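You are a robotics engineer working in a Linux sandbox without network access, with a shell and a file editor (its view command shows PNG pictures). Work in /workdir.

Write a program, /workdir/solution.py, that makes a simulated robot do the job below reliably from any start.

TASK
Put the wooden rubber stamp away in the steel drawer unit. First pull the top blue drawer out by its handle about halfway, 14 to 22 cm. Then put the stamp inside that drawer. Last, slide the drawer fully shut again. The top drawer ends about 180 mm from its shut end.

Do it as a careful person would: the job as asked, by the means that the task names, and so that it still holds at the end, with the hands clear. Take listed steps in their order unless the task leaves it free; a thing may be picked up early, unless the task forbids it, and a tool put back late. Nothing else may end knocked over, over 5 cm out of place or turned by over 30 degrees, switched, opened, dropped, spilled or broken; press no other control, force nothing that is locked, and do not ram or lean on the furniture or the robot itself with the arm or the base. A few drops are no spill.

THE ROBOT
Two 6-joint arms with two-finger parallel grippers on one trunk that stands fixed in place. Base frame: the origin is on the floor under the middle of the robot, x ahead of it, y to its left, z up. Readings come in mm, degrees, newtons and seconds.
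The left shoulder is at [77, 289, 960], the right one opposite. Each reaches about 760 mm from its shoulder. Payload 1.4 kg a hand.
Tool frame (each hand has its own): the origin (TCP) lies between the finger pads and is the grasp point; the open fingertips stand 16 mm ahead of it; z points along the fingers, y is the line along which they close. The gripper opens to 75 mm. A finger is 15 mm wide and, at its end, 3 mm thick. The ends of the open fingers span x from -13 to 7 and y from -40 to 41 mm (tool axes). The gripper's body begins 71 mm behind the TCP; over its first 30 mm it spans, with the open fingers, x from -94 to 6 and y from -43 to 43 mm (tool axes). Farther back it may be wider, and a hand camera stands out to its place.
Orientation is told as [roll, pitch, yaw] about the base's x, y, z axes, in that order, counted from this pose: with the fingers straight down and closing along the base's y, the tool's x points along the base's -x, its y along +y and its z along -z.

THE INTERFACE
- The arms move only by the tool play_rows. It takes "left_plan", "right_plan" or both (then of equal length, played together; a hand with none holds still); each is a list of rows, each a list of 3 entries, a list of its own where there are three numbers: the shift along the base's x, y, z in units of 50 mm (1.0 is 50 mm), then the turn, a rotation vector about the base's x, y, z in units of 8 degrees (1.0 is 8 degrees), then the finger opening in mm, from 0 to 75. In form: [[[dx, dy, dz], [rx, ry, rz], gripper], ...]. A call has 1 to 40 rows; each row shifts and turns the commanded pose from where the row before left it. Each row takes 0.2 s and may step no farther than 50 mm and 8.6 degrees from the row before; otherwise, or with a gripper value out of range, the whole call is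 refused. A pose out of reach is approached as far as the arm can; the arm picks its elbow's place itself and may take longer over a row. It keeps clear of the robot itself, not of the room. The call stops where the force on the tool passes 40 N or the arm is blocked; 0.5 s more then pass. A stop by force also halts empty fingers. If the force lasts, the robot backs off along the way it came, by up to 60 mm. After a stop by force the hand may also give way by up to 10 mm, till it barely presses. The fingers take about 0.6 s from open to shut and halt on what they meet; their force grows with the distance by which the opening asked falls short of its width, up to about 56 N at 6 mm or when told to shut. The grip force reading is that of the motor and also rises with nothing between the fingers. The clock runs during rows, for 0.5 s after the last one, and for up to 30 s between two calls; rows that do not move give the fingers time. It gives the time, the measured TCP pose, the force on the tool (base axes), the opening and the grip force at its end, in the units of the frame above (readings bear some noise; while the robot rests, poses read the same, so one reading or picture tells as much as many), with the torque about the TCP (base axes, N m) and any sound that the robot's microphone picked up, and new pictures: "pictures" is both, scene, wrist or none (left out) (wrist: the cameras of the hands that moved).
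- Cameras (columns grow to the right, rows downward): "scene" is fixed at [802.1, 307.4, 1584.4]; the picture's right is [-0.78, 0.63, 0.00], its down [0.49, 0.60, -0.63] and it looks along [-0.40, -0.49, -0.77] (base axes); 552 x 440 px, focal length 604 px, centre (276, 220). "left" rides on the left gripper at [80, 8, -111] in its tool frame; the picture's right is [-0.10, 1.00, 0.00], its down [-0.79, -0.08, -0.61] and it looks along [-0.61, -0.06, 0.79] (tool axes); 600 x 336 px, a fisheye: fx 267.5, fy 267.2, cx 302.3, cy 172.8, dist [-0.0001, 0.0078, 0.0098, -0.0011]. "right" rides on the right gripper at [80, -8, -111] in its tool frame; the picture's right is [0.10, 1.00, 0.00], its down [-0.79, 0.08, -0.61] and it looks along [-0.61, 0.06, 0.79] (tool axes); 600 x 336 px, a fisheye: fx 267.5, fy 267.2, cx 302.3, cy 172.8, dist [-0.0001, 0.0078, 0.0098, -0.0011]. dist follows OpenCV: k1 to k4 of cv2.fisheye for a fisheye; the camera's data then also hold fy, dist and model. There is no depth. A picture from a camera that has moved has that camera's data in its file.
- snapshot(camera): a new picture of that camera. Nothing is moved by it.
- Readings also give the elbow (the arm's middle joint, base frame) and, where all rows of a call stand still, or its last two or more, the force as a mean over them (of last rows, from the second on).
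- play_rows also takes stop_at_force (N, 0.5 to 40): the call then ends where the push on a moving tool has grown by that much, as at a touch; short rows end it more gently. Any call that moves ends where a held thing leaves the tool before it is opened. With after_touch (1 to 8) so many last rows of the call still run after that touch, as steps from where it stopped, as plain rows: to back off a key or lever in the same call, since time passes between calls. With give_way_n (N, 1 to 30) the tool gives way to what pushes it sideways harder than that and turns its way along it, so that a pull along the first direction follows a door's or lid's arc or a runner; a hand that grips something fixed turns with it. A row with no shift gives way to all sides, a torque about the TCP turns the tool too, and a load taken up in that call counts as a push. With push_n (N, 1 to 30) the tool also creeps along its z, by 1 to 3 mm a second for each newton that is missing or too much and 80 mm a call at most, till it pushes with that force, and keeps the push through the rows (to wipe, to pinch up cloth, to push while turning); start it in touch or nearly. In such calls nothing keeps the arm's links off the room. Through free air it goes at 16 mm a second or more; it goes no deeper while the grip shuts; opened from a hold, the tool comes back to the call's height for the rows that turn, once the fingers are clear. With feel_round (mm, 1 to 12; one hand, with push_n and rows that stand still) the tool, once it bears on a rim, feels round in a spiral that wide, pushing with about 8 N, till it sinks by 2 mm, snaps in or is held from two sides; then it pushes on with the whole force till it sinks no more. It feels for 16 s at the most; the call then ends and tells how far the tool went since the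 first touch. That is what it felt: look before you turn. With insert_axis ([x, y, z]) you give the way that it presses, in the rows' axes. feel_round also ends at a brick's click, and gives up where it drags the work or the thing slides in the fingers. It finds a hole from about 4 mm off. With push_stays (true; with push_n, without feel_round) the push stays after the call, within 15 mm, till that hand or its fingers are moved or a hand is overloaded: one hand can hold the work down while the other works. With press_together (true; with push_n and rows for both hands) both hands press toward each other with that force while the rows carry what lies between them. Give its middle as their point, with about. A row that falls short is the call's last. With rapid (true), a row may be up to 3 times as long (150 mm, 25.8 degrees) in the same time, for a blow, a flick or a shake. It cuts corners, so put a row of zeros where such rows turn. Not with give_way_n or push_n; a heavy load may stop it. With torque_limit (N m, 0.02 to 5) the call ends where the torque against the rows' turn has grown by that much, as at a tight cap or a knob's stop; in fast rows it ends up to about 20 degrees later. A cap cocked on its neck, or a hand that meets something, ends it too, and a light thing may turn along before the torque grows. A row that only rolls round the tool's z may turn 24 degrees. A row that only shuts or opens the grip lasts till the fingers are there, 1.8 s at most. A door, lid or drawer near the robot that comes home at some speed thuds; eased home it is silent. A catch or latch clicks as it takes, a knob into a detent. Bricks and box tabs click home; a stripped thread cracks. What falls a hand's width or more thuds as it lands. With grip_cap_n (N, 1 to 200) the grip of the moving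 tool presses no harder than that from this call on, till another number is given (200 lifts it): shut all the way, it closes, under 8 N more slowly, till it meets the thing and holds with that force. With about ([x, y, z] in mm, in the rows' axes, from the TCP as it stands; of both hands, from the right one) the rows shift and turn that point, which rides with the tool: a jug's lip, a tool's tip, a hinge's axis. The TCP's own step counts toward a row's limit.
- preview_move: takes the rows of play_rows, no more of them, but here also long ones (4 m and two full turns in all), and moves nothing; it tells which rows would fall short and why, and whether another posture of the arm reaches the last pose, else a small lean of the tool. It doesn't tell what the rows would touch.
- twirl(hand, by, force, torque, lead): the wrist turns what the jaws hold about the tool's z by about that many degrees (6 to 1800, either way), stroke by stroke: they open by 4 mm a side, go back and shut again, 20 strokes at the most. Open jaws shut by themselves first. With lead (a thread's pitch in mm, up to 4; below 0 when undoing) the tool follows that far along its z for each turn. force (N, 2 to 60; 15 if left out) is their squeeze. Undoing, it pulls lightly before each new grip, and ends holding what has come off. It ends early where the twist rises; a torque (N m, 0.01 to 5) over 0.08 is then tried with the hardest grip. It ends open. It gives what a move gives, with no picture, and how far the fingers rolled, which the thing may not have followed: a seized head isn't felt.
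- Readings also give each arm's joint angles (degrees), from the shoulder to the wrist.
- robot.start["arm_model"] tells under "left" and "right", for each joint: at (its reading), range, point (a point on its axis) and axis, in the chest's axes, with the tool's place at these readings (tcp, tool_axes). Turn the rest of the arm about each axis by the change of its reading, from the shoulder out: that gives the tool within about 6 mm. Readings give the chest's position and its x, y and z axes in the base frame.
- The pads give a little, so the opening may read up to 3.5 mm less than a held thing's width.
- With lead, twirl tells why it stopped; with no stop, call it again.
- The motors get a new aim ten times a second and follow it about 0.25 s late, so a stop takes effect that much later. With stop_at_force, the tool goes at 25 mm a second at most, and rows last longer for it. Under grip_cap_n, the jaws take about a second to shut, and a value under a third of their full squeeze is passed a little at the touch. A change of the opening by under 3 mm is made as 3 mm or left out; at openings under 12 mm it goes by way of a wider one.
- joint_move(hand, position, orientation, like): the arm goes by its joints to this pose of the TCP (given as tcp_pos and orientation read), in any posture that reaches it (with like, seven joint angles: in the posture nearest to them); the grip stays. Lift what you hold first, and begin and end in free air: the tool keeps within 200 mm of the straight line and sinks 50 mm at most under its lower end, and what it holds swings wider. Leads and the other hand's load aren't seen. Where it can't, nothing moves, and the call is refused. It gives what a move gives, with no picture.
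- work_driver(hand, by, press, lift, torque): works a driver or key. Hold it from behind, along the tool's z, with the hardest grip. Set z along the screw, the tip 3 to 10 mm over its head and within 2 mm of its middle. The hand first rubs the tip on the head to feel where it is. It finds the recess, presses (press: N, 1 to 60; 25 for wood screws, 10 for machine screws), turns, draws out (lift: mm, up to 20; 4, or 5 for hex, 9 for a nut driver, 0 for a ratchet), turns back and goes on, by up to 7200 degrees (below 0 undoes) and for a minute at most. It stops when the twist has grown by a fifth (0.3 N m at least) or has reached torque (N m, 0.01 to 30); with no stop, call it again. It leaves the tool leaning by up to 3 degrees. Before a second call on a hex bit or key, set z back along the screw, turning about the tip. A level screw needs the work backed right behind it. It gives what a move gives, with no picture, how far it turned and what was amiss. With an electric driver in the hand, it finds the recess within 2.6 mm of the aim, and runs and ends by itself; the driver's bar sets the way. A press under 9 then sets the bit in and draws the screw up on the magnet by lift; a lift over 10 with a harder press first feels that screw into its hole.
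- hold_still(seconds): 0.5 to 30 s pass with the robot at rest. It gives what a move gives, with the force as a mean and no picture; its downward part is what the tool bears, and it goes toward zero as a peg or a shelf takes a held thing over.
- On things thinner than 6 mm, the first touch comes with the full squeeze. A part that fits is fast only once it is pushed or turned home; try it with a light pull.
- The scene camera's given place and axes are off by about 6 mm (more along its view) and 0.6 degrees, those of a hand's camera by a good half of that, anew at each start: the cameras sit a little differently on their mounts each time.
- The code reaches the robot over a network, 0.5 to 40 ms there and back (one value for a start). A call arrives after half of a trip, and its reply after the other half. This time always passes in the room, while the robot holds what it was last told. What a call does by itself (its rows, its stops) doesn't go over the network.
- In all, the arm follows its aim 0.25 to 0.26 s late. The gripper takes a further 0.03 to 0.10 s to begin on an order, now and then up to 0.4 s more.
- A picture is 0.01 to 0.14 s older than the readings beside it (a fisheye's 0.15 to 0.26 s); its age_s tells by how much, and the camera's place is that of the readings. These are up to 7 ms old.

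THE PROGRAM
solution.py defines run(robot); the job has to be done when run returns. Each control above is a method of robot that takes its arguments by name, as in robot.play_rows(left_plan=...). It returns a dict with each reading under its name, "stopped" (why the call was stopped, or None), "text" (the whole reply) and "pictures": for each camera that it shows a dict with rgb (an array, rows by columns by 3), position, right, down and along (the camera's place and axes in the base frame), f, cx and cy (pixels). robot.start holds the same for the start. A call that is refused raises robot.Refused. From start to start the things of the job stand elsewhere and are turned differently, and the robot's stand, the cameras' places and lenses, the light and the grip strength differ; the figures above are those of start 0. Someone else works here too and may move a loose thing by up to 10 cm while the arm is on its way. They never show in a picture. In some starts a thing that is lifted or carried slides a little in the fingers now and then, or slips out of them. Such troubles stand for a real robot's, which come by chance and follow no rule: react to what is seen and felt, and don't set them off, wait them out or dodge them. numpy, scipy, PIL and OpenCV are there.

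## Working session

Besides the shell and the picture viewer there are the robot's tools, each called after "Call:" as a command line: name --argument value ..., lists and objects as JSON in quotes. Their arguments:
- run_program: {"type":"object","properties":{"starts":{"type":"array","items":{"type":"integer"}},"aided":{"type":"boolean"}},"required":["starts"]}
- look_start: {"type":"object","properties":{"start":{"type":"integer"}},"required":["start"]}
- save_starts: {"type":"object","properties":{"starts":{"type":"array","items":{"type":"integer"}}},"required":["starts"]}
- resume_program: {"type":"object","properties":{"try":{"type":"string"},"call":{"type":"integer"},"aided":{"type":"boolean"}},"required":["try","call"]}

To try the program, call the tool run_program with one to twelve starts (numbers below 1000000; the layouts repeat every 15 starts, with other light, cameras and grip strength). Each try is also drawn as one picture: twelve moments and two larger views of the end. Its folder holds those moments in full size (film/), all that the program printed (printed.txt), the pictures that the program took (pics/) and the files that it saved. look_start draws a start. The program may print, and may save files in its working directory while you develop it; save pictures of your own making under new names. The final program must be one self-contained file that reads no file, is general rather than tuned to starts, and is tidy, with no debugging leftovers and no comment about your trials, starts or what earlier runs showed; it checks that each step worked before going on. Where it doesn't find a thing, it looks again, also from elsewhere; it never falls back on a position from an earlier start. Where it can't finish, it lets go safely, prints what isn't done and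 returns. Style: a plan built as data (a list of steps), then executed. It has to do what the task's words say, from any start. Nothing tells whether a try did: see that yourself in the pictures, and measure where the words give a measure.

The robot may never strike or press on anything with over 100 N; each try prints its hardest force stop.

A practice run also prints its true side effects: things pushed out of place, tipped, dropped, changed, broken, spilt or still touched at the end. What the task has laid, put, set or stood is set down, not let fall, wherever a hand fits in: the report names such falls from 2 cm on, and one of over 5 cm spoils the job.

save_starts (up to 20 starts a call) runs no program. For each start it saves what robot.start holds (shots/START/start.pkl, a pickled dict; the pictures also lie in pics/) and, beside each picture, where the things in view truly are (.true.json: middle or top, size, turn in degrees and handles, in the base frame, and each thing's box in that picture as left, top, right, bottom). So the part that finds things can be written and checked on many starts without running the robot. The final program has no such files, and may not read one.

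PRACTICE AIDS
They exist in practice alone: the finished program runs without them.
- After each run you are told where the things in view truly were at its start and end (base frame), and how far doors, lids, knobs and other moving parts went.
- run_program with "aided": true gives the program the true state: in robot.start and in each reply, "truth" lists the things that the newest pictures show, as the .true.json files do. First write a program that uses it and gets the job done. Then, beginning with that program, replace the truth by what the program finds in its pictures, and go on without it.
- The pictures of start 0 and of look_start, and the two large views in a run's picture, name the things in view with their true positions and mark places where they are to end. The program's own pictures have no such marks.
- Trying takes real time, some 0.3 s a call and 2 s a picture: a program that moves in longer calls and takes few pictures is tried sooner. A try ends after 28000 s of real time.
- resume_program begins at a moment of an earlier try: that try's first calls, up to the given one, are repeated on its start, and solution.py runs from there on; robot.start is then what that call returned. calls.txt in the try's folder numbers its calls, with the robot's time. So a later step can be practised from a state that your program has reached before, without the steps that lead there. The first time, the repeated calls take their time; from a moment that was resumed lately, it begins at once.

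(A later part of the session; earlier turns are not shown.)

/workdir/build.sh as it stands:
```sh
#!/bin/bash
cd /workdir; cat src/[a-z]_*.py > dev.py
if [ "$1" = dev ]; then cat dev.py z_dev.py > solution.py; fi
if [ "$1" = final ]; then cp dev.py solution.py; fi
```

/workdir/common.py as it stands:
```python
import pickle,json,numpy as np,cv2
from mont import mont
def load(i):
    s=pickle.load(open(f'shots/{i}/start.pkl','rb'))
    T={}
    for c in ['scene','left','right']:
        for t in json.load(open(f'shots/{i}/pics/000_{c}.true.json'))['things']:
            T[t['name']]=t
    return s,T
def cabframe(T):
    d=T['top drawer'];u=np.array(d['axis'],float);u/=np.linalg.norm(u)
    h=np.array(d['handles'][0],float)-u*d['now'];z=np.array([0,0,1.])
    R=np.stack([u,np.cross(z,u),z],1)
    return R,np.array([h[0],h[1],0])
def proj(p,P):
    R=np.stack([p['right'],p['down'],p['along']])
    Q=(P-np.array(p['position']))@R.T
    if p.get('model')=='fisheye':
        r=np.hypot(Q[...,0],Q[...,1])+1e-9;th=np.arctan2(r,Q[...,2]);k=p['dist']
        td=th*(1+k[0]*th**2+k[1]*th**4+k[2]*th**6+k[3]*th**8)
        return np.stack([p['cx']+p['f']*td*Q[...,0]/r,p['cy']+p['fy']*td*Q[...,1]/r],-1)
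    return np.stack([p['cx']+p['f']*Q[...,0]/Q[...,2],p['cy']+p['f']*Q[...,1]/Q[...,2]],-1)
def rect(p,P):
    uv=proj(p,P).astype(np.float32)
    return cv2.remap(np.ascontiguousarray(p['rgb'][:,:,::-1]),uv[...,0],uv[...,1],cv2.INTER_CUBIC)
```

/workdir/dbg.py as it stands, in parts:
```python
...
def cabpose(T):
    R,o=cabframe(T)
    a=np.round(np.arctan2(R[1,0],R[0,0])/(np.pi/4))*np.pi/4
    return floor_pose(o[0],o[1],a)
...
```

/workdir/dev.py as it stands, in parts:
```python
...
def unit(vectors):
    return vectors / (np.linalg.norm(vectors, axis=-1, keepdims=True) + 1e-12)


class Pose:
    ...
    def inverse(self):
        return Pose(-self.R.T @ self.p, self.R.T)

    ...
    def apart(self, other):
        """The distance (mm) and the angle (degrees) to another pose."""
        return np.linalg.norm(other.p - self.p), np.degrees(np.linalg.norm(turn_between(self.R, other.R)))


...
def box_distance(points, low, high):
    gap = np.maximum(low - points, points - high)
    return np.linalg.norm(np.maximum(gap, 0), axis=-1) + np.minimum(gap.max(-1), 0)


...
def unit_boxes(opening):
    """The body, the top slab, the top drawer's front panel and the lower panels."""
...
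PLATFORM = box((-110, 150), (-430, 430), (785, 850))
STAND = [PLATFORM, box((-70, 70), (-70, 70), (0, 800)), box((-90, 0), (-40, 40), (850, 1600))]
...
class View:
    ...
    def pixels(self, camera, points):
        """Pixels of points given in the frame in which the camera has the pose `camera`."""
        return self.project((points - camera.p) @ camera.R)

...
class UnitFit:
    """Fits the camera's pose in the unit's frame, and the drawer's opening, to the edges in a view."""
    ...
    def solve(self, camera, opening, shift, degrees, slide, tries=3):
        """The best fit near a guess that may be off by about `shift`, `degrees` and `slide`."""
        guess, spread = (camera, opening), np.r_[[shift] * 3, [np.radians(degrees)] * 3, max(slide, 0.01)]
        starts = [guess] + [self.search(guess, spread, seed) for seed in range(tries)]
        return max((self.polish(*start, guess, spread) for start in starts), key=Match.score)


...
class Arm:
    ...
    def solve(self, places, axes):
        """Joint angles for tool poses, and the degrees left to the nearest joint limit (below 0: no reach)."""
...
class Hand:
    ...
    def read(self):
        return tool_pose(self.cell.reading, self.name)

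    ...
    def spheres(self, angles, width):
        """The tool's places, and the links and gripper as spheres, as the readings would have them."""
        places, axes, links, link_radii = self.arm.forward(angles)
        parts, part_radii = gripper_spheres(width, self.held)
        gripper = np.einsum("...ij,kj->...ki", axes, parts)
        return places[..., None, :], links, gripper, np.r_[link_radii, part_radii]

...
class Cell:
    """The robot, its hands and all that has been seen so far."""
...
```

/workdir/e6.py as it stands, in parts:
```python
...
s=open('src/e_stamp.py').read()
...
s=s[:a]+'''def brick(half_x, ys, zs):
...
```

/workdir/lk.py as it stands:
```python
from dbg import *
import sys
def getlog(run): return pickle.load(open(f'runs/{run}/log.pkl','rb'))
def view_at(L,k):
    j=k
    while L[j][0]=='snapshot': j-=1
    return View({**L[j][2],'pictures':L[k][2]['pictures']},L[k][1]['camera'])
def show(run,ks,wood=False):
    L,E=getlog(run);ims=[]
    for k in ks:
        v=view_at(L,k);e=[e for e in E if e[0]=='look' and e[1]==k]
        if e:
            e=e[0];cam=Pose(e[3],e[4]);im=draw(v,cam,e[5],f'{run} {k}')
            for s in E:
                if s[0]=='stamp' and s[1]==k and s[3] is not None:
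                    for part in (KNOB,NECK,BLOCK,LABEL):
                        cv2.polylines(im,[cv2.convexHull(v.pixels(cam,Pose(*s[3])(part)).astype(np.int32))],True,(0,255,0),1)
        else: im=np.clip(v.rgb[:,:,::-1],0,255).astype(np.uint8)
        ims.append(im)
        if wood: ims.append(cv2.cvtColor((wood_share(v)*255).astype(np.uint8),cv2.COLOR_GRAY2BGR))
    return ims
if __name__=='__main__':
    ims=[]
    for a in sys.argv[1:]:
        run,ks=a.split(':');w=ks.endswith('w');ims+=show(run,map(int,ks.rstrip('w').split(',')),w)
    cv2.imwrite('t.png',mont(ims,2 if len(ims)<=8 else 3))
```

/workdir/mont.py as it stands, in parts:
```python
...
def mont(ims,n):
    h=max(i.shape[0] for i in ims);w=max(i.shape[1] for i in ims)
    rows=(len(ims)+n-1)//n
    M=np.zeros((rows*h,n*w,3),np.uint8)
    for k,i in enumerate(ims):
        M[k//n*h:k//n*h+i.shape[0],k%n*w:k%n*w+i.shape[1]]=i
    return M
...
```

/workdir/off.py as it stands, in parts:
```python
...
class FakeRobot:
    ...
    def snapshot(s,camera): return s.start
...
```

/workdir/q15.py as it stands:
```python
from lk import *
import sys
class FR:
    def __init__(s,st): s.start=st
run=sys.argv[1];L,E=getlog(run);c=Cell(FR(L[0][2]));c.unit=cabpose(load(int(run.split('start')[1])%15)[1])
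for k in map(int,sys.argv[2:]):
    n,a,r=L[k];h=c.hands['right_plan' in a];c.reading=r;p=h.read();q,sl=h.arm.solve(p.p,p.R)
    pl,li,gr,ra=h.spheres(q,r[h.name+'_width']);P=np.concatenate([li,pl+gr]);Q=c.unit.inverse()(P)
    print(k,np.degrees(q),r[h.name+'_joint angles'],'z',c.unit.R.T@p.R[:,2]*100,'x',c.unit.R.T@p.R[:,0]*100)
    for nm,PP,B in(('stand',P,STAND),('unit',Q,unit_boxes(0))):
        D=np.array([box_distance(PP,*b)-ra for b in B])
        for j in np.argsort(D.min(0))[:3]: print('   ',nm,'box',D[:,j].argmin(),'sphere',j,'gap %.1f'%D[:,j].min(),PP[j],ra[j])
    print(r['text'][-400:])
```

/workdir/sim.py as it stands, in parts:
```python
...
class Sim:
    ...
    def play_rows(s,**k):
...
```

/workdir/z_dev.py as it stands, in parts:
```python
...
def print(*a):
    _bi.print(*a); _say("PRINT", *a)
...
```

View /workdir/runs/013_start45/film/10_141s.png

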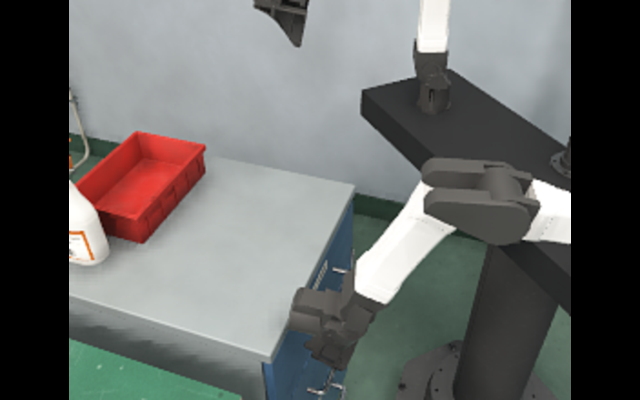

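```bash
cd /workdir && export OMP_NUM_THREADS=1; grep -n -B12 -A6 "leant" runs/013_start45/trace.txt | cut -c1-260; echo; grep -n -B10 -A6 "leant" runs/011_start29/trace.txt | cut -c1-260
```

```text
91-70 l t122.5 at [225.1 -57.  684.1] lag [ 0.5 -0.8  1.8] 0.4d F [ 1.3 -0.7  2.2] w 0.0 op None  
92-71 l t123.3 at [225.1 -57.  684.1] lag [ 0.5 -0.8  1.8] 0.4d F [ 1.6 -0.2  2.2] w 0.0 op None  
93-  LOOK 72 True n193 s0.82 m0.79 op 181.2 true None shift [-2.3 -0.2 -7. ] twist [-2.1 -2.2 -3.7] 0.7s
94-  plan_push ['left', 1.0, 24.0, 20.0, -35.0, 0] 0.0s
95-73 l t125.6 at [210.3 -46.6 650.8] lag [ 0.  -1.5  0.9] 0.5d F [ 0.4 -0.6  2.7] w 0.0 op None  
96-74 l t126.3 at [210.2 -46.7 650.8] lag [-0.  -1.6  0.9] 0.5d F [ 0.3 -1.3  1.8] w 0.0 op None  
97-  LOOK 75 True n149 s0.73 m0.74 op 181.9 true None shift [-2.3 -1.1 -8.4] twist [-2.6 -2.1 -3.5] 0.7s
98-  plan_push ['left', 1.0, 24.0, 20.0, -35.0, 0] 0.0s
99-76 l t128.6 at [197.5 -32.5 623.1] lag [-0.6 -0.1  2.3] 0.3d F [-0.5 -0.9  2.3] w 0.0 op None  
100-77 l t132.4 at [ 37.4 -30.1 621.2] lag [14.9  3.9 -2.2] 3.2d F [6.4 0.7 4. ] w 0.0 op None  
101-78 l t134.1 at [ 18.7 -30.5 620.6] lag [15.6  3.5 -2.8] 3.4d F [9.8 1.  6.8] w 0.0 op None  
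102-79 l t137.5 at [  9.8 -31.  620.4] lag [14.7  3.  -3. ] 3.4d F [7.6 0.9 5.2] w 0.0 op None  ['heard: thud']
103:80 l t140.8 at [  9.6 -30.9 619.9] lag [22.5  3.1 -3.5] 4.8d F [17.2  3.2 10.3] w 0.0 op None  ['the left forearm leant on something, up to 24 N']
104:81 l t142.8 at [ 26.6 -28.2 612.1] lag [ 3.   2.7 -7.8] 0.8d F [-2.8 -0.8 -2.2] w 0.0 op None  ['the left forearm leant on something, up to 26 N']
105-82 l t144.5 at [ 45.1 -48.4 659.1] lag [ 0.2  2.1 -7.1] 0.5d F [-4.4  0.2 -3.5] w 0.0 op None  
106-83 l t145.3 at [ 45.2 -48.5 659. ] lag [ 0.2  2.  -7.2] 0.5d F [-2.8 -0.3 -3.2] w 0.0 op None  
107-  LOOK 84 True n189 s0.77 m0.91 op -2.6 true None shift [ -0.7   0.5 -10.4] twist [-2.7 -2.4 -3.7] 1.4s
108-  route 0.0s
109-85 l t151.9 at [ 428.9 -309.4 1006.7] lag [-4.2 -0.7 -1.7] 0.5d F [-2.  -4.4  2.4] w 0.0 op None  
110-PRINT The stamp is in the top drawer, and the drawer is shut.

85-  plan_push ['left', -1.0, 20.0, 0.0, 0.0, 0] 0.5s
86-  route 0.0s
87-65 r t111.2 at [-194.9  374.6 1027.1] lag [ 0.4 -1.9 -4.7] 0.8d F [ 4.1  0.6 -3.9] w 50.2 op 181.5  
88-  route 0.0s
89-66 l t116.9 at [225.6  -0.7 690.5] lag [-2.  -0.7  2.1] 0.8d F [-0.2 -1.6  2.6] w 0.0 op 181.5  
90-67 l t117.7 at [225.6  -0.7 690.5] lag [-2.  -0.7  2.1] 0.8d F [-0.8 -0.4  1.6] w 0.0 op 181.5  
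91-  LOOK 68 True n83 s0.63 m0.64 op 186.0 true 181.5 shift [-4.8 -0.   5.8] twist [-1.   3.3  0.6] 1.2s
92-69 l t120.4 at [216.8  -0.8 655.3] lag [-0.1 -1.4  1.8] 0.5d F [-0.2 -0.2  3.1] w 0.0 op 181.5  
93-70 l t121.2 at [216.8  -0.8 655.4] lag [-0.1 -1.4  1.9] 0.5d F [ 0.6 -0.   1.8] w 0.0 op 181.5  
94-  LOOK 71 True n63 s0.60 m0.61 op 186.0 true 181.5 shift [-5.  -5.4  5.9] twist [-0.8  3.2 -0.4] 0.7s
95:72 l t123.4 at [201.7  -0.8 622.9] lag [-1.2 -2.2  2.1] 0.2d F [-0.6 -1.7  5.9] w 0.0 op 181.5  ['the left forearm leant on something, up to 10 N']
96-73 l t127.1 at [ 41.8  -1.3 619.2] lag [19.1 -1.3 -4.4] 4.0d F [6.6 1.6 3.7] w 0.0 op 33.4  
97-74 l t128.9 at [ 16.5  -1.2 619.3] lag [17.5 -1.2 -4.3] 3.9d F [10.8  0.9  6.5] w 0.0 op 8.1  
98-75 l t132.2 at [  9.   -1.1 620. ] lag [18.1 -1.1 -3.6] 4.0d F [4.9 0.9 2.6] w 0.0 op 0.9  
99-76 l t135.5 at [  8.8  -1.3 619. ] lag [25.8 -1.3 -4.6] 5.9d F [9.6 0.8 6.2] w 0.0 op -0.0  
100-77 l t137.5 at [ 25.4  -1.8 611. ] lag [ 2.7 -0.6 -8. ] 0.9d F [-3.3  0.2 -2.7] w 0.0 op -0.0  
101-78 l t139.2 at [ 42.6  -2.2 667.5] lag [-0.1 -1.4 -6. ] 0.2d F [-5.7  0.1 -5.2] w 0.0 op -0.0  
```

```bash
cd /workdir && export OMP_NUM_THREADS=1; cat dbg.py off.py | head -120; python q15.py 013_start45 78 79 80 81
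```

```text
from common import *
import dev
from dev import *
np.set_printoptions(precision=1,suppress=True,linewidth=170)
def cabpose(T):
    R,o=cabframe(T)
    a=np.round(np.arctan2(R[1,0],R[0,0])/(np.pi/4))*np.pi/4
    return floor_pose(o[0],o[1],a)
def truth(r):
    return {t['name']:t for t in r['truth'] if 'centre' in t}
def draw(view,cam,op,txt='',k=1):
    im=np.clip(view.rgb[:,:,::-1],0,255).astype(np.uint8).copy()
    im[view.usable==0]=im[view.usable==0]//2+np.array([40,0,40],np.uint8)
    im=cv2.resize(im,None,fx=k,fy=k,interpolation=cv2.INTER_CUBIC)
    e=EdgePoints(view,cam,op,6)
    for p,kd in zip(e.pixels,e.kind):
        cv2.circle(im,tuple(np.round(((p+.5)*k-.5)*4).astype(int)),4,[(0,0,255),(0,255,255),(255,0,255)][kd],-1,8,2)
    cv2.putText(im,txt,(5,20),0,0.6,(0,255,255),2)
    return im
from dbg import *
import os,time,copy
class FakeRobot:
    class Refused(Exception): pass
    def __init__(s,start): s.start=start
    def snapshot(s,camera): return s.start
_fu=dev.find_unit
def cell_for(i):
    s,T=load(i);c=Cell(FakeRobot(s));f=f'cache/{i}.pkl';os.makedirs('cache',exist_ok=True)
    def fu(views):
        if not os.path.exists(f):
            r=_fu(views);pickle.dump(((r[0].p,r[0].R),[(v.name,k.p,k.R,w) for v,k,w in r[1]]),open(f,'wb'))
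        a,b=pickle.load(open(f,'rb'));V={v.name:v for v in views}
        return Pose(*a),[(V[n],Pose(p,R),w) for n,p,R,w in b]
    dev.find_unit=fu;dev.find_stamp=find_stamp;survey(c);return c,T
78 [-31.1  74.5  84.9   1.5 -27.3 -81.3] [31.1, 74.5, 0.0, 85.0, 1.5, 62.7, 81.2] z [-39.1  37.6 -84. ] x [ 7.3 92.2 37.9]
    stand box 0 sphere 0 gap 115.8 [175.2 230.6 991.6] 28.0
    stand box 0 sphere 1 gap 150.0 [ 229.7  197.7 1009.2] 28.0
    stand box 0 sphere 17 gap 176.0 [343.5 -35.5 760.6] 19.0
    unit box 1 sphere 11 gap 21.4 [   7.6 -148.2  777.4] 31.0
    unit box 1 sphere 10 gap 31.1 [  22.3 -144.5  772.2] 31.0
    unit box 2 sphere 42 gap 37.6 [   8.6 -140.   675.5] 7.0
entation: [0.2, -14.6, -29.7]
right_force: [0.5, -0.6, 0.1]
right_torque: [-0.01, -0.02, 0.02]
right_width: 49.9
right_grip_force: 0.0
right_joint angles: [-30.0, 0.0, 0.0, 95.5, 69.9, 89.7, -0.3]
right_elbow: [77.0, -310.0, 1223.9]
left joints allow a turn about the tool's z of: [200.0, -30.0]
chest position: [0.1, 0.2, 959.9]
chest axes: [[1.0, 0.0, 0.0001], [0.0, 1.0, 0.0], [-0.0001, 0.0, 1.0]]
79 [-31.4  75.7  81.7   3.5 -27.1 -81.5] [31.3, 75.7, 0.0, 81.7, 3.5, 62.9, 81.5] z [-39.   37.4 -84.1] x [ 7.1 92.3 37.8]
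    stand box 0 sphere 0 gap 113.6 [175.5 229.8 989.3] 28.0
    stand box 0 sphere 1 gap 147.0 [ 230.1  196.5 1005.6] 28.0
    stand box 0 sphere 17 gap 182.6 [350.1 -41.8 760.4] 19.0
    unit box 1 sphere 11 gap 14.7 [  -1.4 -148.1  777.6] 31.0
    unit box 1 sphere 10 gap 23.2 [  13.3 -144.6  772.3] 31.0
    unit box 2 sphere 42 gap 28.7 [  -0.3 -140.5  675.5] 7.0
.2, -14.6, -29.7]
right_force: [1.4, -0.1, 0.3]
right_torque: [-0.03, -0.02, 0.03]
right_width: 49.9
right_grip_force: 0.1
right_joint angles: [-30.0, 0.0, 0.0, 95.5, 69.9, 89.7, -0.3]
right_elbow: [77.0, -310.0, 1223.9]
left joints allow a turn about the tool's z of: [200.0, -30.0]
chest position: [0.1, 0.2, 959.9]
chest axes: [[1.0, 0.0, 0.0001], [0.0, 1.0, 0.0], [-0.0001, 0.0, 1.0]]
heard: thud
80 [-31.4  76.2  80.    6.1 -27.  -81.6] [31.4, 76.2, 0.0, 80.0, 6.1, 63.0, 81.6] z [-37.   37.7 -84.9] x [ 6.1 92.2 38.3]
    stand box 0 sphere 0 gap 112.7 [175.6 229.6 988.3] 28.0
    stand box 0 sphere 1 gap 145.8 [ 230.3  196.2 1004.1] 28.0
    stand box 0 sphere 6 gap 184.4 [ 295.9  156.1 1023.1] 42.0
    unit box 1 sphere 11 gap 11.3 [  -5.2 -148.5  776.4] 31.0
    unit box 1 sphere 10 gap 19.6 [   9.6 -144.9  771.5] 31.0
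    unit box 2 sphere 42 gap 27.4 [  -1.6 -140.6  674.3] 7.0
 -0.6]
right_torque: [-0.02, 0.0, 0.0]
right_width: 49.9
right_grip_force: 0.0
right_joint angles: [-30.0, 0.0, 0.0, 95.5, 69.9, 89.7, -0.3]
right_elbow: [77.0, -310.0, 1223.9]
left joints allow a turn about the tool's z of: [200.0, -30.0]
the left forearm leant on something, up to 24 N
chest position: [-0.4, 0.5, 959.9]
chest axes: [[1.0, 0.0, 0.0006], [0.0, 1.0, -0.0003], [-0.0006, 0.0003, 1.0]]
81 [-31.3  75.6  84.3   3.4 -27.  -81.2] [31.2, 75.6, 0.0, 84.3, 3.4, 62.9, 81.1] z [-35.7  38.1 -85.3] x [ 6.  92.1 38.6]
    stand box 0 sphere 0 gap 113.8 [175.6 230.1 989.5] 28.0
    stand box 0 sphere 1 gap 147.3 [ 230.2  196.9 1005.9] 28.0
    stand box 0 sphere 17 gap 173.8 [340.3 -34.8 754.2] 19.0
    unit box 1 sphere 11 gap 17.6 [   9.4 -146.5  767.8] 31.0
    unit box 1 sphere 10 gap 29.6 [  24.3 -142.9  763.2] 31.0
    unit box 2 sphere 42 gap 43.4 [  14.4 -137.9  666.1] 7.0
ce: [0.9, -0.4, 0.4]
right_torque: [0.0, -0.02, 0.01]
right_width: 49.9
right_grip_force: 0.1
right_joint angles: [-30.0, 0.0, 0.0, 95.5, 69.9, 89.7, -0.3]
right_elbow: [77.0, -310.0, 1223.9]
left joints allow a turn about the tool's z of: [200.0, -30.0]
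the left forearm leant on something, up to 26 N
chest position: [0.1, 0.2, 959.9]
chest axes: [[1.0, 0.0, 0.0], [0.0, 1.0, 0.0], [0.0, 0.0, 1.0]]
```

```bash
cd /workdir && export OMP_NUM_THREADS=1; cat > q16.py <<'E'
from lk import *
import sys
class FR:
    def __init__(s,st): s.start=st
run=sys.argv[1];L,E=getlog(run);c=Cell(FR(L[0][2]));c.unit=cabpose(load(int(run.split('start')[1])%15)[1])
op=float(sys.argv[2])
for k in map(int,sys.argv[3:]):
    n,a,r=L[k];h=c.hands['right_plan' in a];c.reading=r;p=h.read();q,sl=h.arm.solve(p.p,p.R)
    pl,li,gr,ra=h.spheres(q,r[h.name+'_width']);P=np.concatenate([li,pl+gr]);Q=c.unit.inverse()(P)
    print(k,np.degrees(q),'z',c.unit.R.T@p.R[:,2]*100,'x',c.unit.R.T@p.R[:,0]*100, 'tcp',c.unit.inverse()(p.p))
    for nm,PP,B in(('stand',P,STAND),('unit',Q,unit_boxes(op))):
        D=np.array([box_distance(PP,*b)-ra for b in B])
        for j in np.argsort(D.min(0))[:5]: print('   ',nm,'box',D[:,j].argmin(),'sphere',j,'gap %.1f'%D[:,j].min(),PP[j],ra[j])
E
python q16.py 011_start29 181.5 69 72; ls runs/011_start29/film; cat runs/011_start29/calls.txt | sed -n 64,80p
```

```text
69 [-47.5  49.1 144.1 -29.6  -0.4  87.5] z [-28.2   1.9 -95.9] x [  -0.3 -100.    -1.9] tcp [216.7  -4.9 649.5]
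    stand box 0 sphere 8 gap 27.5 [210.1 136.6 880.8] 40.0
    stand box 0 sphere 12 gap 40.1 [220.1 125.9 830.9] 30.0
    stand box 0 sphere 13 gap 44.2 [224.2 121.2 809.8] 30.0
    stand box 0 sphere 14 gap 48.9 [228.9 115.8 785.8] 30.0
    stand box 0 sphere 43 gap 56.0 [182.6  99.8 731.2] 7.0
    unit box 2 sphere 26 gap 54.5 [204.1  -6.5 734.5] 7.0
    unit box 2 sphere 28 gap 54.9 [204.3  37.5 735.3] 7.0
    unit box 2 sphere 30 gap 55.3 [204.4  80.4 736.1] 7.0
    unit box 2 sphere 25 gap 62.2 [214.7  -2.  650.1] 7.0
    unit box 2 sphere 20 gap 63.4 [216.9  -9.2 714. ] 8.0
72 [-48.8  58.1 137.6 -32.7   0.4  85.8] z [-29.1   1.2 -95.7] x [   0.5 -100.    -1.4] tcp [201.9   0.4 617. ]
    stand box 0 sphere 8 gap 25.1 [215.1 123.  847.5] 40.0
    stand box 0 sphere 12 gap 45.0 [225.  111.5 797.7] 30.0
    stand box 0 sphere 13 gap 49.8 [229.3 106.8 776.7] 30.0
    stand box 0 sphere 5 gap 58.3 [223.9 113.  894.7] 28.0
    stand box 0 sphere 14 gap 60.2 [234.2 101.5 752.8] 30.0
    unit box 2 sphere 30 gap 37.2 [189.7  86.1 703.3] 7.0
    unit box 2 sphere 28 gap 37.4 [189.9  43.1 702.7] 7.0
    unit box 2 sphere 26 gap 37.6 [190.1  -0.9 702.1] 7.0
    unit box 2 sphere 31 gap 41.9 [194.3  85.9 718.6] 7.0
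    unit box 2 sphere 29 gap 42.1 [194.5  42.9 718. ] 7.0
00_0s.png
01_17s.png
02_31s.png
03_51s.png
04_58s.png
05_71s.png
06_81s.png
07_93s.png
08_102s.png
09_118s.png
10_136s.png
11_147s.png
64 105.9 s snapshot
65 111.2 s play_rows
66 116.9 s play_rows
67 117.7 s play_rows
68 117.7 s snapshot
69 120.4 s play_rows
70 121.2 s play_rows
71 121.2 s snapshot
72 123.4 s play_rows
73 127.1 s play_rows
74 128.9 s play_rows
75 132.2 s play_rows
76 135.5 s play_rows
77 137.5 s play_rows
78 139.2 s play_rows
79 139.9 s play_rows
80 139.9 s snapshot
```

View /workdir/runs/011_start29/film/09_118s.png

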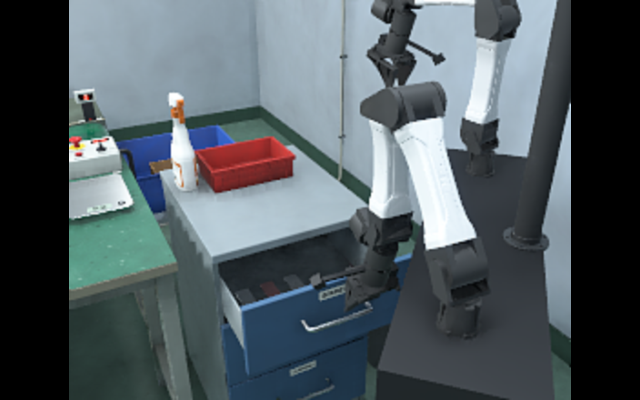

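```bash
cd /workdir && export OMP_NUM_THREADS=1; cat > q17.py <<'E'
from lk import *
import sys,glob,os
class FR:
    def __init__(s,st): s.start=st
out=[]
for d in sorted(glob.glob('runs/0*')):
    run=os.path.basename(d)
    if not os.path.exists(d+'/log.pkl') or int(run[:3])<8: continue
    try: L,E=getlog(run)
    except Exception as e: continue
    c=Cell(FR(L[0][2]))
    for k,(n,a,r) in enumerate(L):
        if n!='play_rows': continue
        h=c.hands['right_plan' in a];c.reading=r;p=h.read();q,sl=h.arm.solve(p.p,p.R)
        pl,li,gr,ra=h.spheres(q,r[h.name+'_width']);P=np.concatenate([li,pl+gr])
        D=box_distance(P,*PLATFORM)-ra
        j=D.argmin()
        if D[j]<32: out.append((D[j],j,run,k,h.name,P[j].round(),np.degrees(q).round(),'LEANT' if 'leant' in r['text'] else '','OOR' if 'out of reach' in r['text'] else ''))
pickle.dump(out,open('q17.pkl','wb'))
for o in sorted(out,key=lambda o:o[0])[:70]: print('%.1f'%o[0],*o[1:])
E
python q17.py
```

```text
7.4 17 008_start9 22 left [175. 266. 777.] [ 22.  56. 146. -31. -50. -25.]  
9.7 17 009_start9 23 left [178. 263. 777.] [ 21.  55. 146. -32. -49. -26.]  
13.9 12 012_start43 78 right [193. -25. 859.] [ 63.  45. 127.   1. -11. -28.]  
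14.0 12 012_start43 77 right [193. -25. 859.] [ 63.  45. 127.   1. -11. -28.]  OOR
14.2 12 012_start43 76 right [193. -25. 859.] [ 63.  45. 127.   1. -11. -28.]  
14.3 12 012_start43 75 right [193. -25. 859.] [ 63.  45. 127.   1. -11. -28.]  OOR
15.9 17 011_start25 20 left [184. 210. 775.] [  2.  56. 144. -32. -41. -37.]  
19.1 17 013_start55 20 left [188. 208. 786.] [  2.  54. 143. -27. -39. -38.]  
19.3 43 011_start27 20 left [174. 152. 774.] [-34.  40. 154. -29. -22. 102.]  
19.5 8 011_start22 20 left [210. 261. 828.] [-15.  69. 151. -80. -22. -67.]  
20.1 43 011_start28 89 left [ 175. -160.  775.] [-71.  60.  87.  29.   3.  19.]  
20.2 43 011_start28 90 left [ 175. -160.  774.] [-71.  60.  87.  29.   3.  19.]  
20.6 17 011_start20 20 left [190. 237. 786.] [ 11.  49. 145. -21. -29. -32.]  
21.1 8 012_start37 20 left [211. 260. 832.] [-15.  68. 151. -78. -21. -66.]  
21.2 17 010_start10 20 left [190. 208. 785.] [  1.  54. 142. -26. -39. -38.]  
22.6 43 013_start66 27 left [176. -17. 771.] [-61.  46. 121.  16.   0.  32.]  
23.5 17 010_start10 73 left [192. 145. 783.] [-13.  48. 144. -22. -17. -56.]  
23.5 17 010_start10 74 left [192. 145. 783.] [-13.  48. 144. -22. -17. -56.]  
24.0 43 011_start21 75 left [175.  -4. 767.] [-59.  47. 124.  11.  -4.  36.]  
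24.1 43 011_start21 74 left [175.  -5. 767.] [-59.  47. 124.  12.  -4.  36.]  
24.3 8 012_start38 17 left [214. 162. 840.] [-42.  61. 143. -53. -33.  94.]  
24.5 8 011_start23 17 left [215. 159. 835.] [-42.  62. 142. -53. -32.  94.]  
24.6 8 012_start36 84 left [215.  -1. 852.] [-63.  61. 112.  16.   5.  31.]  
24.8 12 010_start6 41 right [205. 121. 850.] [ 71.  64.  83.  27.  -7. -22.]  
25.0 43 011_start21 26 left [179. -17. 770.] [-60.  46. 120.  17.   0.  33.]  
25.1 8 011_start29 72 left [215. 123. 848.] [-49.  58. 138. -33.   0.  86.] LEANT 
25.2 8 012_start38 18 left [215. 161. 840.] [-42.  61. 143. -53. -33.  94.]  
25.2 17 012_start35 23 left [157. 258. 741.] [ 20.  64. 147. -43. -47. -24.]  
25.2 8 011_start23 19 left [215. 158. 835.] [-42.  62. 141. -53. -32.  94.]  
25.4 17 013_start59 70 right [173.  73. 747.] [ 70.  77.  55.  42. -29.  22.]  
25.5 8 011_start27 18 left [214. 175. 863.] [-39.  55. 147. -39. -21.  97.]  
25.5 8 011_start27 17 left [214. 176. 864.] [-39.  54. 148. -39. -21.  97.]  
25.5 17 013_start59 69 right [173.  73. 747.] [ 70.  77.  55.  42. -29.  22.]  
25.5 8 011_start27 19 left [214. 175. 863.] [-39.  55. 147. -39. -21.  97.]  
25.6 8 012_start38 19 left [216. 161. 840.] [-42.  61. 142. -53. -33.  94.]  
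25.7 8 011_start23 18 left [216. 158. 835.] [-42.  62. 141. -53. -32.  94.]  
26.0 17 010_start10 71 left [195. 154. 815.] [-11.  39. 146. -14. -17. -53.]  
26.0 43 013_start51 75 left [182. -36. 777.] [-62.  49. 109.  33.   2.  31.]  
26.0 43 013_start51 76 left [182. -36. 777.] [-62.  49. 109.  33.   2.  31.]  
26.2 43 013_start66 79 left [178.  -6. 768.] [-58.  48. 121.  16.  -7.  37.]  
26.3 42 013_start66 77 left [183. -11. 785.] [-58.  42. 120.  24.  -4.  34.]  
26.3 42 013_start66 76 left [183. -10. 785.] [-58.  41. 120.  24.  -4.  34.]  
26.3 17 010_start10 70 left [195. 154. 815.] [-11.  39. 146. -14. -17. -53.]  
26.3 43 013_start66 80 left [178.  -6. 768.] [-58.  48. 121.  16.  -7.  37.]  
26.4 12 010_start6 40 right [206. 122. 839.] [ 70.  66.  82.  26.  -7. -22.]  
26.4 8 011_start21 77 left [213.  33. 872.] [-60.  54. 123.   6.  -4.  34.]  
26.4 8 012_start36 85 left [216.  -3. 851.] [-63.  61. 112.  17.   5.  31.]  
26.5 8 012_start36 25 left [216.  22. 860.] [-61.  58. 119.   6.   3.  33.]  
26.6 17 012_start37 66 right [182.  66. 753.] [ 70.  73.  62.  35. -28.  17.]  
26.6 17 012_start37 67 right [182.  66. 753.] [ 70.  73.  62.  35. -28.  17.]  
26.6 31 010_start6 35 right [183. 168. 781.] [ 71.  60.  85.  30.  -7. -21.]  
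26.6 31 010_start6 34 right [183. 168. 781.] [ 71.  60.  84.  30.  -7. -21.]  
26.9 41 012_start36 78 left [183.   6. 778.] [-63.  50. 110.  31.   4.  29.]  
27.0 12 011_start28 88 left [ 207. -112.  848.] [-70.  63.  86.  26.   3.  20.]  
27.0 12 011_start28 87 left [ 207. -112.  848.] [-70.  63.  86.  26.   3.  20.]  OOR
27.0 8 012_start36 24 left [216.  22. 860.] [-61.  58. 119.   6.   2.  33.]  OOR
27.0 41 012_start36 79 left [183.   6. 778.] [-63.  50. 109.  31.   4.  29.]  
27.2 17 012_start38 71 right [196.  37. 815.] [63. 69. 61. 51. -6. 17.]  
27.3 12 010_start6 38 right [207. 122. 838.] [ 70.  66.  82.  26.  -7. -22.]  
27.3 12 010_start6 37 right [207. 121. 838.] [ 70.  66.  82.  26.  -7. -22.]  
27.3 17 011_start22 65 right [190.  48. 761.] [ 67.  66.  73.  27. -21.  15.]  
27.3 17 012_start38 70 right [196.  37. 815.] [63. 69. 61. 51. -6. 17.]  
27.4 17 011_start23 69 right [196.  42. 818.] [63. 70. 59. 52. -5. 17.]  
27.4 17 012_start30 65 right [ 187. -212.  878.] [ 35.  10. 140.  13.  19.  -7.]  
27.4 17 012_start30 66 right [ 187. -212.  878.] [ 35.  10. 140.  13.  19.  -7.]  
27.5 17 011_start23 68 right [196.  41. 818.] [63. 70. 59. 52. -5. 17.]  
27.5 8 011_start29 69 left [210. 137. 881.] [-47.  49. 144. -30.  -0.  87.]  
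27.6 8 011_start29 70 left [210. 137. 881.] [-47.  49. 144. -30.  -0.  87.]  
27.6 17 011_start22 64 right [191.  47. 762.] [ 67.  66.  74.  27. -21.  14.]  
28.1 12 011_start28 84 left [ 207. -114.  859.] [-70.  62.  86.  27.   3.  20.]  
```

```bash
cd /workdir && export OMP_NUM_THREADS=1; cat > q18.py <<'E'
from lk import *
import sys,glob,os
class FR:
    def __init__(s,st): s.start=st
ims=[]
rng=np.random.default_rng(int(sys.argv[1]))
runs=[os.path.basename(d) for d in sorted(glob.glob('runs/01[123]*'))]
for run in rng.permutation(runs):
    L,E=getlog(run);c=Cell(FR(L[0][2]))
    ks=[k for k,(n,a,r) in enumerate(L) if n=='snapshot' and a['camera']=='scene']
    k=ks[-1];v=view_at(L,k);j=k
    while L[j][0]=='snapshot': j-=1
    c.reading=L[j][2]
    for h in c.hands:
        p=h.read();q,sl=h.arm.solve(p.p,p.R);pl,li,gr,ra=h.spheres(q,c.reading[h.name+'_width'])
        cam=v.camera;px=v.pixels(cam,li);dist=np.linalg.norm(li-cam.p,axis=1)
        m=px[8]*.4+px[9]*.6
        if not(60<m[0]<490 and 60<m[1]<380): continue
        K=4;im=cv2.resize(np.clip((v.rgb[:,:,::-1]/255.)**.55*255,0,255).astype(np.uint8),None,fx=K,fy=K,interpolation=cv2.INTER_CUBIC)
        for i in range(5,len(li)):
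            if i in(6,7):continue
            cv2.circle(im,tuple(((px[i]+.5)*K).astype(int)),int(ra[i]/dist[i]*604*K),(0,255,0) if i==8 else (0,0,255) if i in(9,10,11) else (255,200,0),1)
        x,y=(m*K).astype(int);im=im[max(y-260,0):y+260,max(x-260,0):x+260].copy();im=cv2.resize(im,(520,520))
        cv2.putText(im,f'{run} {k} {h.name} {np.degrees(q).round()}',(3,14),0,.4,(0,255,255),1);ims.append(im)
    if len(ims)>=6: break
cv2.imwrite('t.png',mont(ims[:6],3))
E
python q18.py 1
```

```text
(no output)
```

View /workdir/t.png

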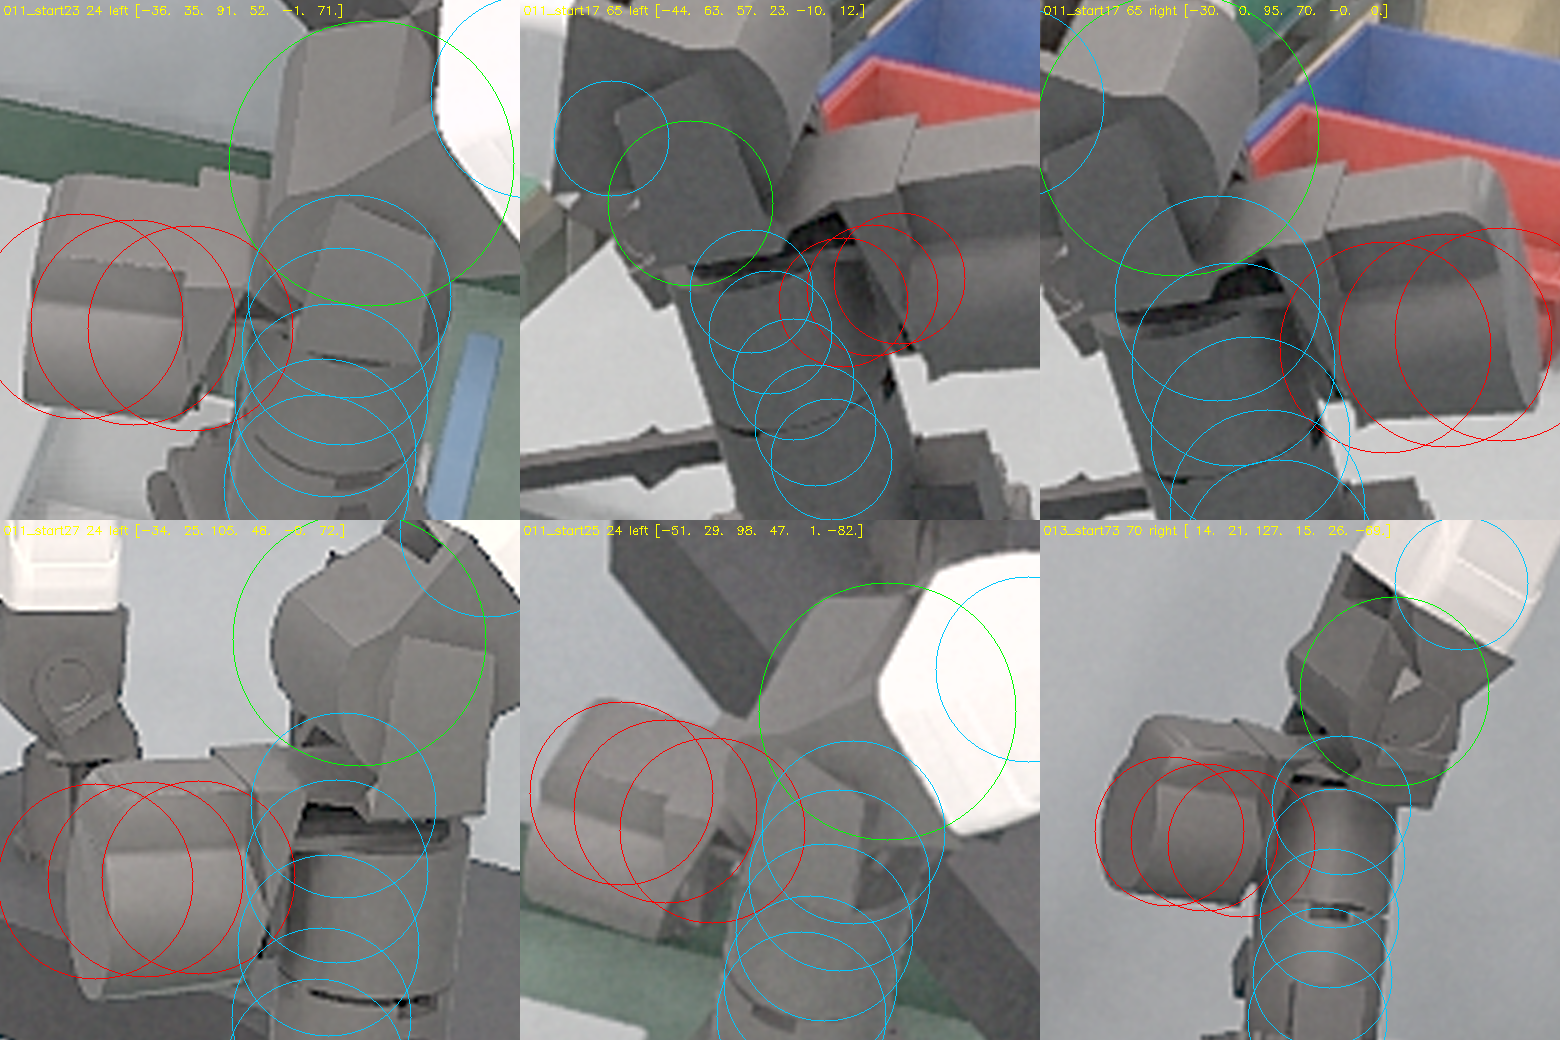

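```bash
cd /workdir && cat > solution.py <<'E'
import numpy as np, cv2
def run(robot):
    def show(tag,r):
        print(tag,np.round(r['left_tcp_pos'],1),r['left_force'],[l for l in r['text'].split('\n') if 'leant' in l or 'reach' in l])
    def step(d,tag):
        r=robot.play_rows(left_plan=[[[x/50/3 for x in d],[0,0,0],0]]*3); show(tag,r)
    show('start',robot.start)
    show('hold',robot.hold_still(seconds=1))
    robot.snapshot(camera='scene')
    for d,t in (((-3,0,0),'-x'),((3,0,0),'+x'),((3,0,0),'+x'),((3,0,0),'+x'),((3,0,0),'+x'),((-3,0,0),'-x'),((-3,0,0),'-x'),((-3,0,0),'-x'),((-3,0,0),'-x'),((0,0,4),'+z'),((0,0,4),'+z'),((0,0,4),'+z'),((0,0,4),'+z'),((0,0,4),'+z')):
        step(d,t)
        show('   hold',robot.hold_still(seconds=.5))
E
```

```text
(no output)
```

Call:
resume_program --try "011_start29" --call 72

```text
start 29: the program ran to its end; ended at 155 s after 30 calls; force stops 0; side effects: none; picture: runs/014_start29/film.png
truly, at the start (base frame, mm): top drawer middle [563.0, -167.0, 593.0], slid to 0.0 (shut 0.0, open 360.0); rubber stamp middle [634.0, -151.0, 784.0], turned 86.0 degrees
truly, at the end (base frame, mm): top drawer middle [435.0, -39.0, 593.0], slid to 181.5 (shut 0.0, open 360.0); rubber stamp middle [333.0, -75.0, 584.0], turned 111.0 degrees; top drawer top [487.0, -91.0, 545.0], turned -135.0 degrees; trim ring middle [374.0, -34.0, 551.0], turned -135.0 degrees; trim ring middle [434.0, 26.0, 551.0], turned -135.0 degrees; trim ring middle [494.0, 86.0, 551.0], turned -135.0 degrees; handle cover middle [487.0, -105.0, 546.0], turned -45.0 degrees; handle cover middle [536.0, -55.0, 546.0], turned -45.0 degrees; handle cover middle [585.0, -6.0, 546.0], turned -45.0 degrees; middle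 drawer middle [560.0, -164.0, 392.0], slid to 0.0 (shut 0.0, open 360.0)
truly, parts that move: top drawer slides from 0 (shut) to 360 (open) mm: 0 at the start, 0 to 181.5 on the way, 181.5 at the end; middle drawer slides from 0 (shut) to 360 (open) mm: 0 at the start, 0 to 0 on the way, 0 at the end; spray bottle trigger turns from 0 (shut) to 20 (open) degrees: -0 at the start, -0 to -0 on the way, -0 at the end
start [293.  102.3 616.8] [1.6, -0.2, 4.9] ['the left forearm leant on something, up to 10 N']
hold [293.4 101.8 617. ] [1.6, 0.7, 4.0] []
-x [294.1 101.1 617.6] [2.3, 0.6, 0.3] ['the left forearm leant on something, up to 5 N']
   hold [294.  101.1 617.5] [3.2, 1.3, 1.4] ['the left forearm leant on something, up to 5 N']
+x [294.8 100.1 617.5] [1.0, 1.6, 3.5] ['the left forearm leant on something, up to 5 N']
   hold [294.8 100.  617.4] [1.3, 0.7, 2.3] []
+x [296.7  98.7 617.9] [-0.7, 0.8, 2.6] []
   hold [296.7  98.7 617.9] [-0.6, 0.0, 3.1] []
+x [299.   98.4 617.6] [-0.8, -0.4, 3.7] []
   hold [299.   98.4 617.6] [-1.0, -1.2, 3.0] []
+x [302.1  98.9 617.4] [-2.3, 0.0, 2.4] []
   hold [302.1  98.9 617.5] [-1.3, 0.3, 2.3] []
-x [299.8  99.7 617.3] [-0.2, -0.2, 1.5] []
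   hold [299.8  99.7 617.3] [1.4, 0.1, 1.5] []
-x [296.2 101.1 616.8] [1.1, 0.3, 0.6] []
   hold [296.1 101.2 616.8] [1.1, -1.0, 1.1] []
-x [294.8 101.  617. ] [1.6, -0.2, 1.4] []
   hold [294.8 101.1 617. ] [1.6, -0.2, 1.8] []
-x [293.3 100.6 617.3] [2.8, 0.6, 0.9] ['the left forearm leant on something, up to 6 N']
   hold [293.3 100.5 617.3] [3.2, 1.2, 1.2] ['the left forearm leant on something, up to 5 N']
+z [292.4 101.8 617. ] [3.5, -1.1, -2.6] ['the left forearm leant on something, up to 5 N']
   hold [292.4 101.8 617. ] [3.4, 0.6, -2.8] ['the left forearm leant on something, up to 5 N']
+z [292.3 102.  619.2] [4.0, -0.8, -5.5] ['the left forearm leant on something, up to 7 N']
   hold [292.3 102.1 619.1] [4.3, -0.4, -6.5] ['the left forearm leant on something, up to 5 N']
+z [292.4 101.8 622.9] [3.7, 0.1, -5.6] ['the left forearm leant on something, up to 9 N']
   hold [292.3 101.8 622.9] [4.2, -0.8, -5.4] ['the left forearm leant on something, up to 6 N']
+z [292.6 102.5 626.4] [2.7, 0.0, -4.9] ['the left forearm leant on something, up to 7 N']
   hold [292.6 102.5 626.4] [3.7, -0.5, -4.9] ['the left forearm leant on something, up to 4 N']
+z [292.3 102.4 631.2] [3.8, 0.1, -6.8] ['the left forearm leant on something, up to 6 N']
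   hold [292.3 102.3 631.1] [3.7, 0.4, -4.3] ['the left forearm leant on something, up to 5 N']
```

```bash
cd /workdir && ./build.sh dev; ls runs/014_start29 runs/014_start29/pics runs/014_start29/film; cat > q19.py <<'E'
from lk import *
import json,glob
class FR:
    def __init__(s,st): s.start=st
L,E=getlog('011_start29');c=Cell(FR(L[0][2]));c.reading=L[72][2];h=c.hands[0]
k=[k for k,(n,a,r) in enumerate(L) if n=='snapshot' and a['camera']=='scene'][0];v=view_at(L,k)
U=cabpose(load(14)[1])
f=sorted(glob.glob('runs/014_start29/pics/*scene.png'))[-1];print(f)
rgb=cv2.imread(f)
m=UnitFit(v).solve(U.inverse()@v.camera,0.,8,1,0.,6);cam=U@m.camera;print(cam.apart(v.camera))
p=h.read();q,sl=h.arm.solve(p.p,p.R);pl,li,gr,ra=h.spheres(q,0.)
px=v.pixels(cam,li);dist=np.linalg.norm(li-cam.p,axis=1)
K=4;im=cv2.resize(np.clip((rgb/255.)**.5*255,0,255).astype(np.uint8),None,fx=K,fy=K,interpolation=cv2.INTER_CUBIC)
for i in range(len(li)):
    cv2.circle(im,tuple(((px[i]+.5)*K).astype(int)),int(ra[i]/dist[i]*604*K),(0,255,0) if i==8 else (0,0,255) if i in(9,10,11) else (255,200,0),1)
for x,z in((150,850),(150,785),(-110,850)):
    e=v.pixels(cam,np.array([(x,y,z) for y in np.linspace(-430,430,30)],float));cv2.polylines(im,[((e+.5)*K).astype(np.int32)],False,(0,255,255),1)
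x,y=(px[8]*K).astype(int);print(x,y);cv2.imwrite('t.png',im[max(y-450,0):y+550,max(x-600,0):x+600])
E
OMP_NUM_THREADS=1 python q19.py
```

```text
runs/014_start29:
calls.txt
film
film.png
pics
printed.txt
solution.py

runs/014_start29/film:
00_0s.png
01_25s.png
02_37s.png
03_51s.png
04_65s.png
05_81s.png
06_93s.png
07_111s.png
08_125s.png
09_125s.png
10_140s.png
11_155s.png

runs/014_start29/pics:
090_scene.json
090_scene.png
runs/014_start29/pics/090_scene.png
(np.float64(14.150983841192756), np.float64(0.2316863602198894))
1386 1122
```

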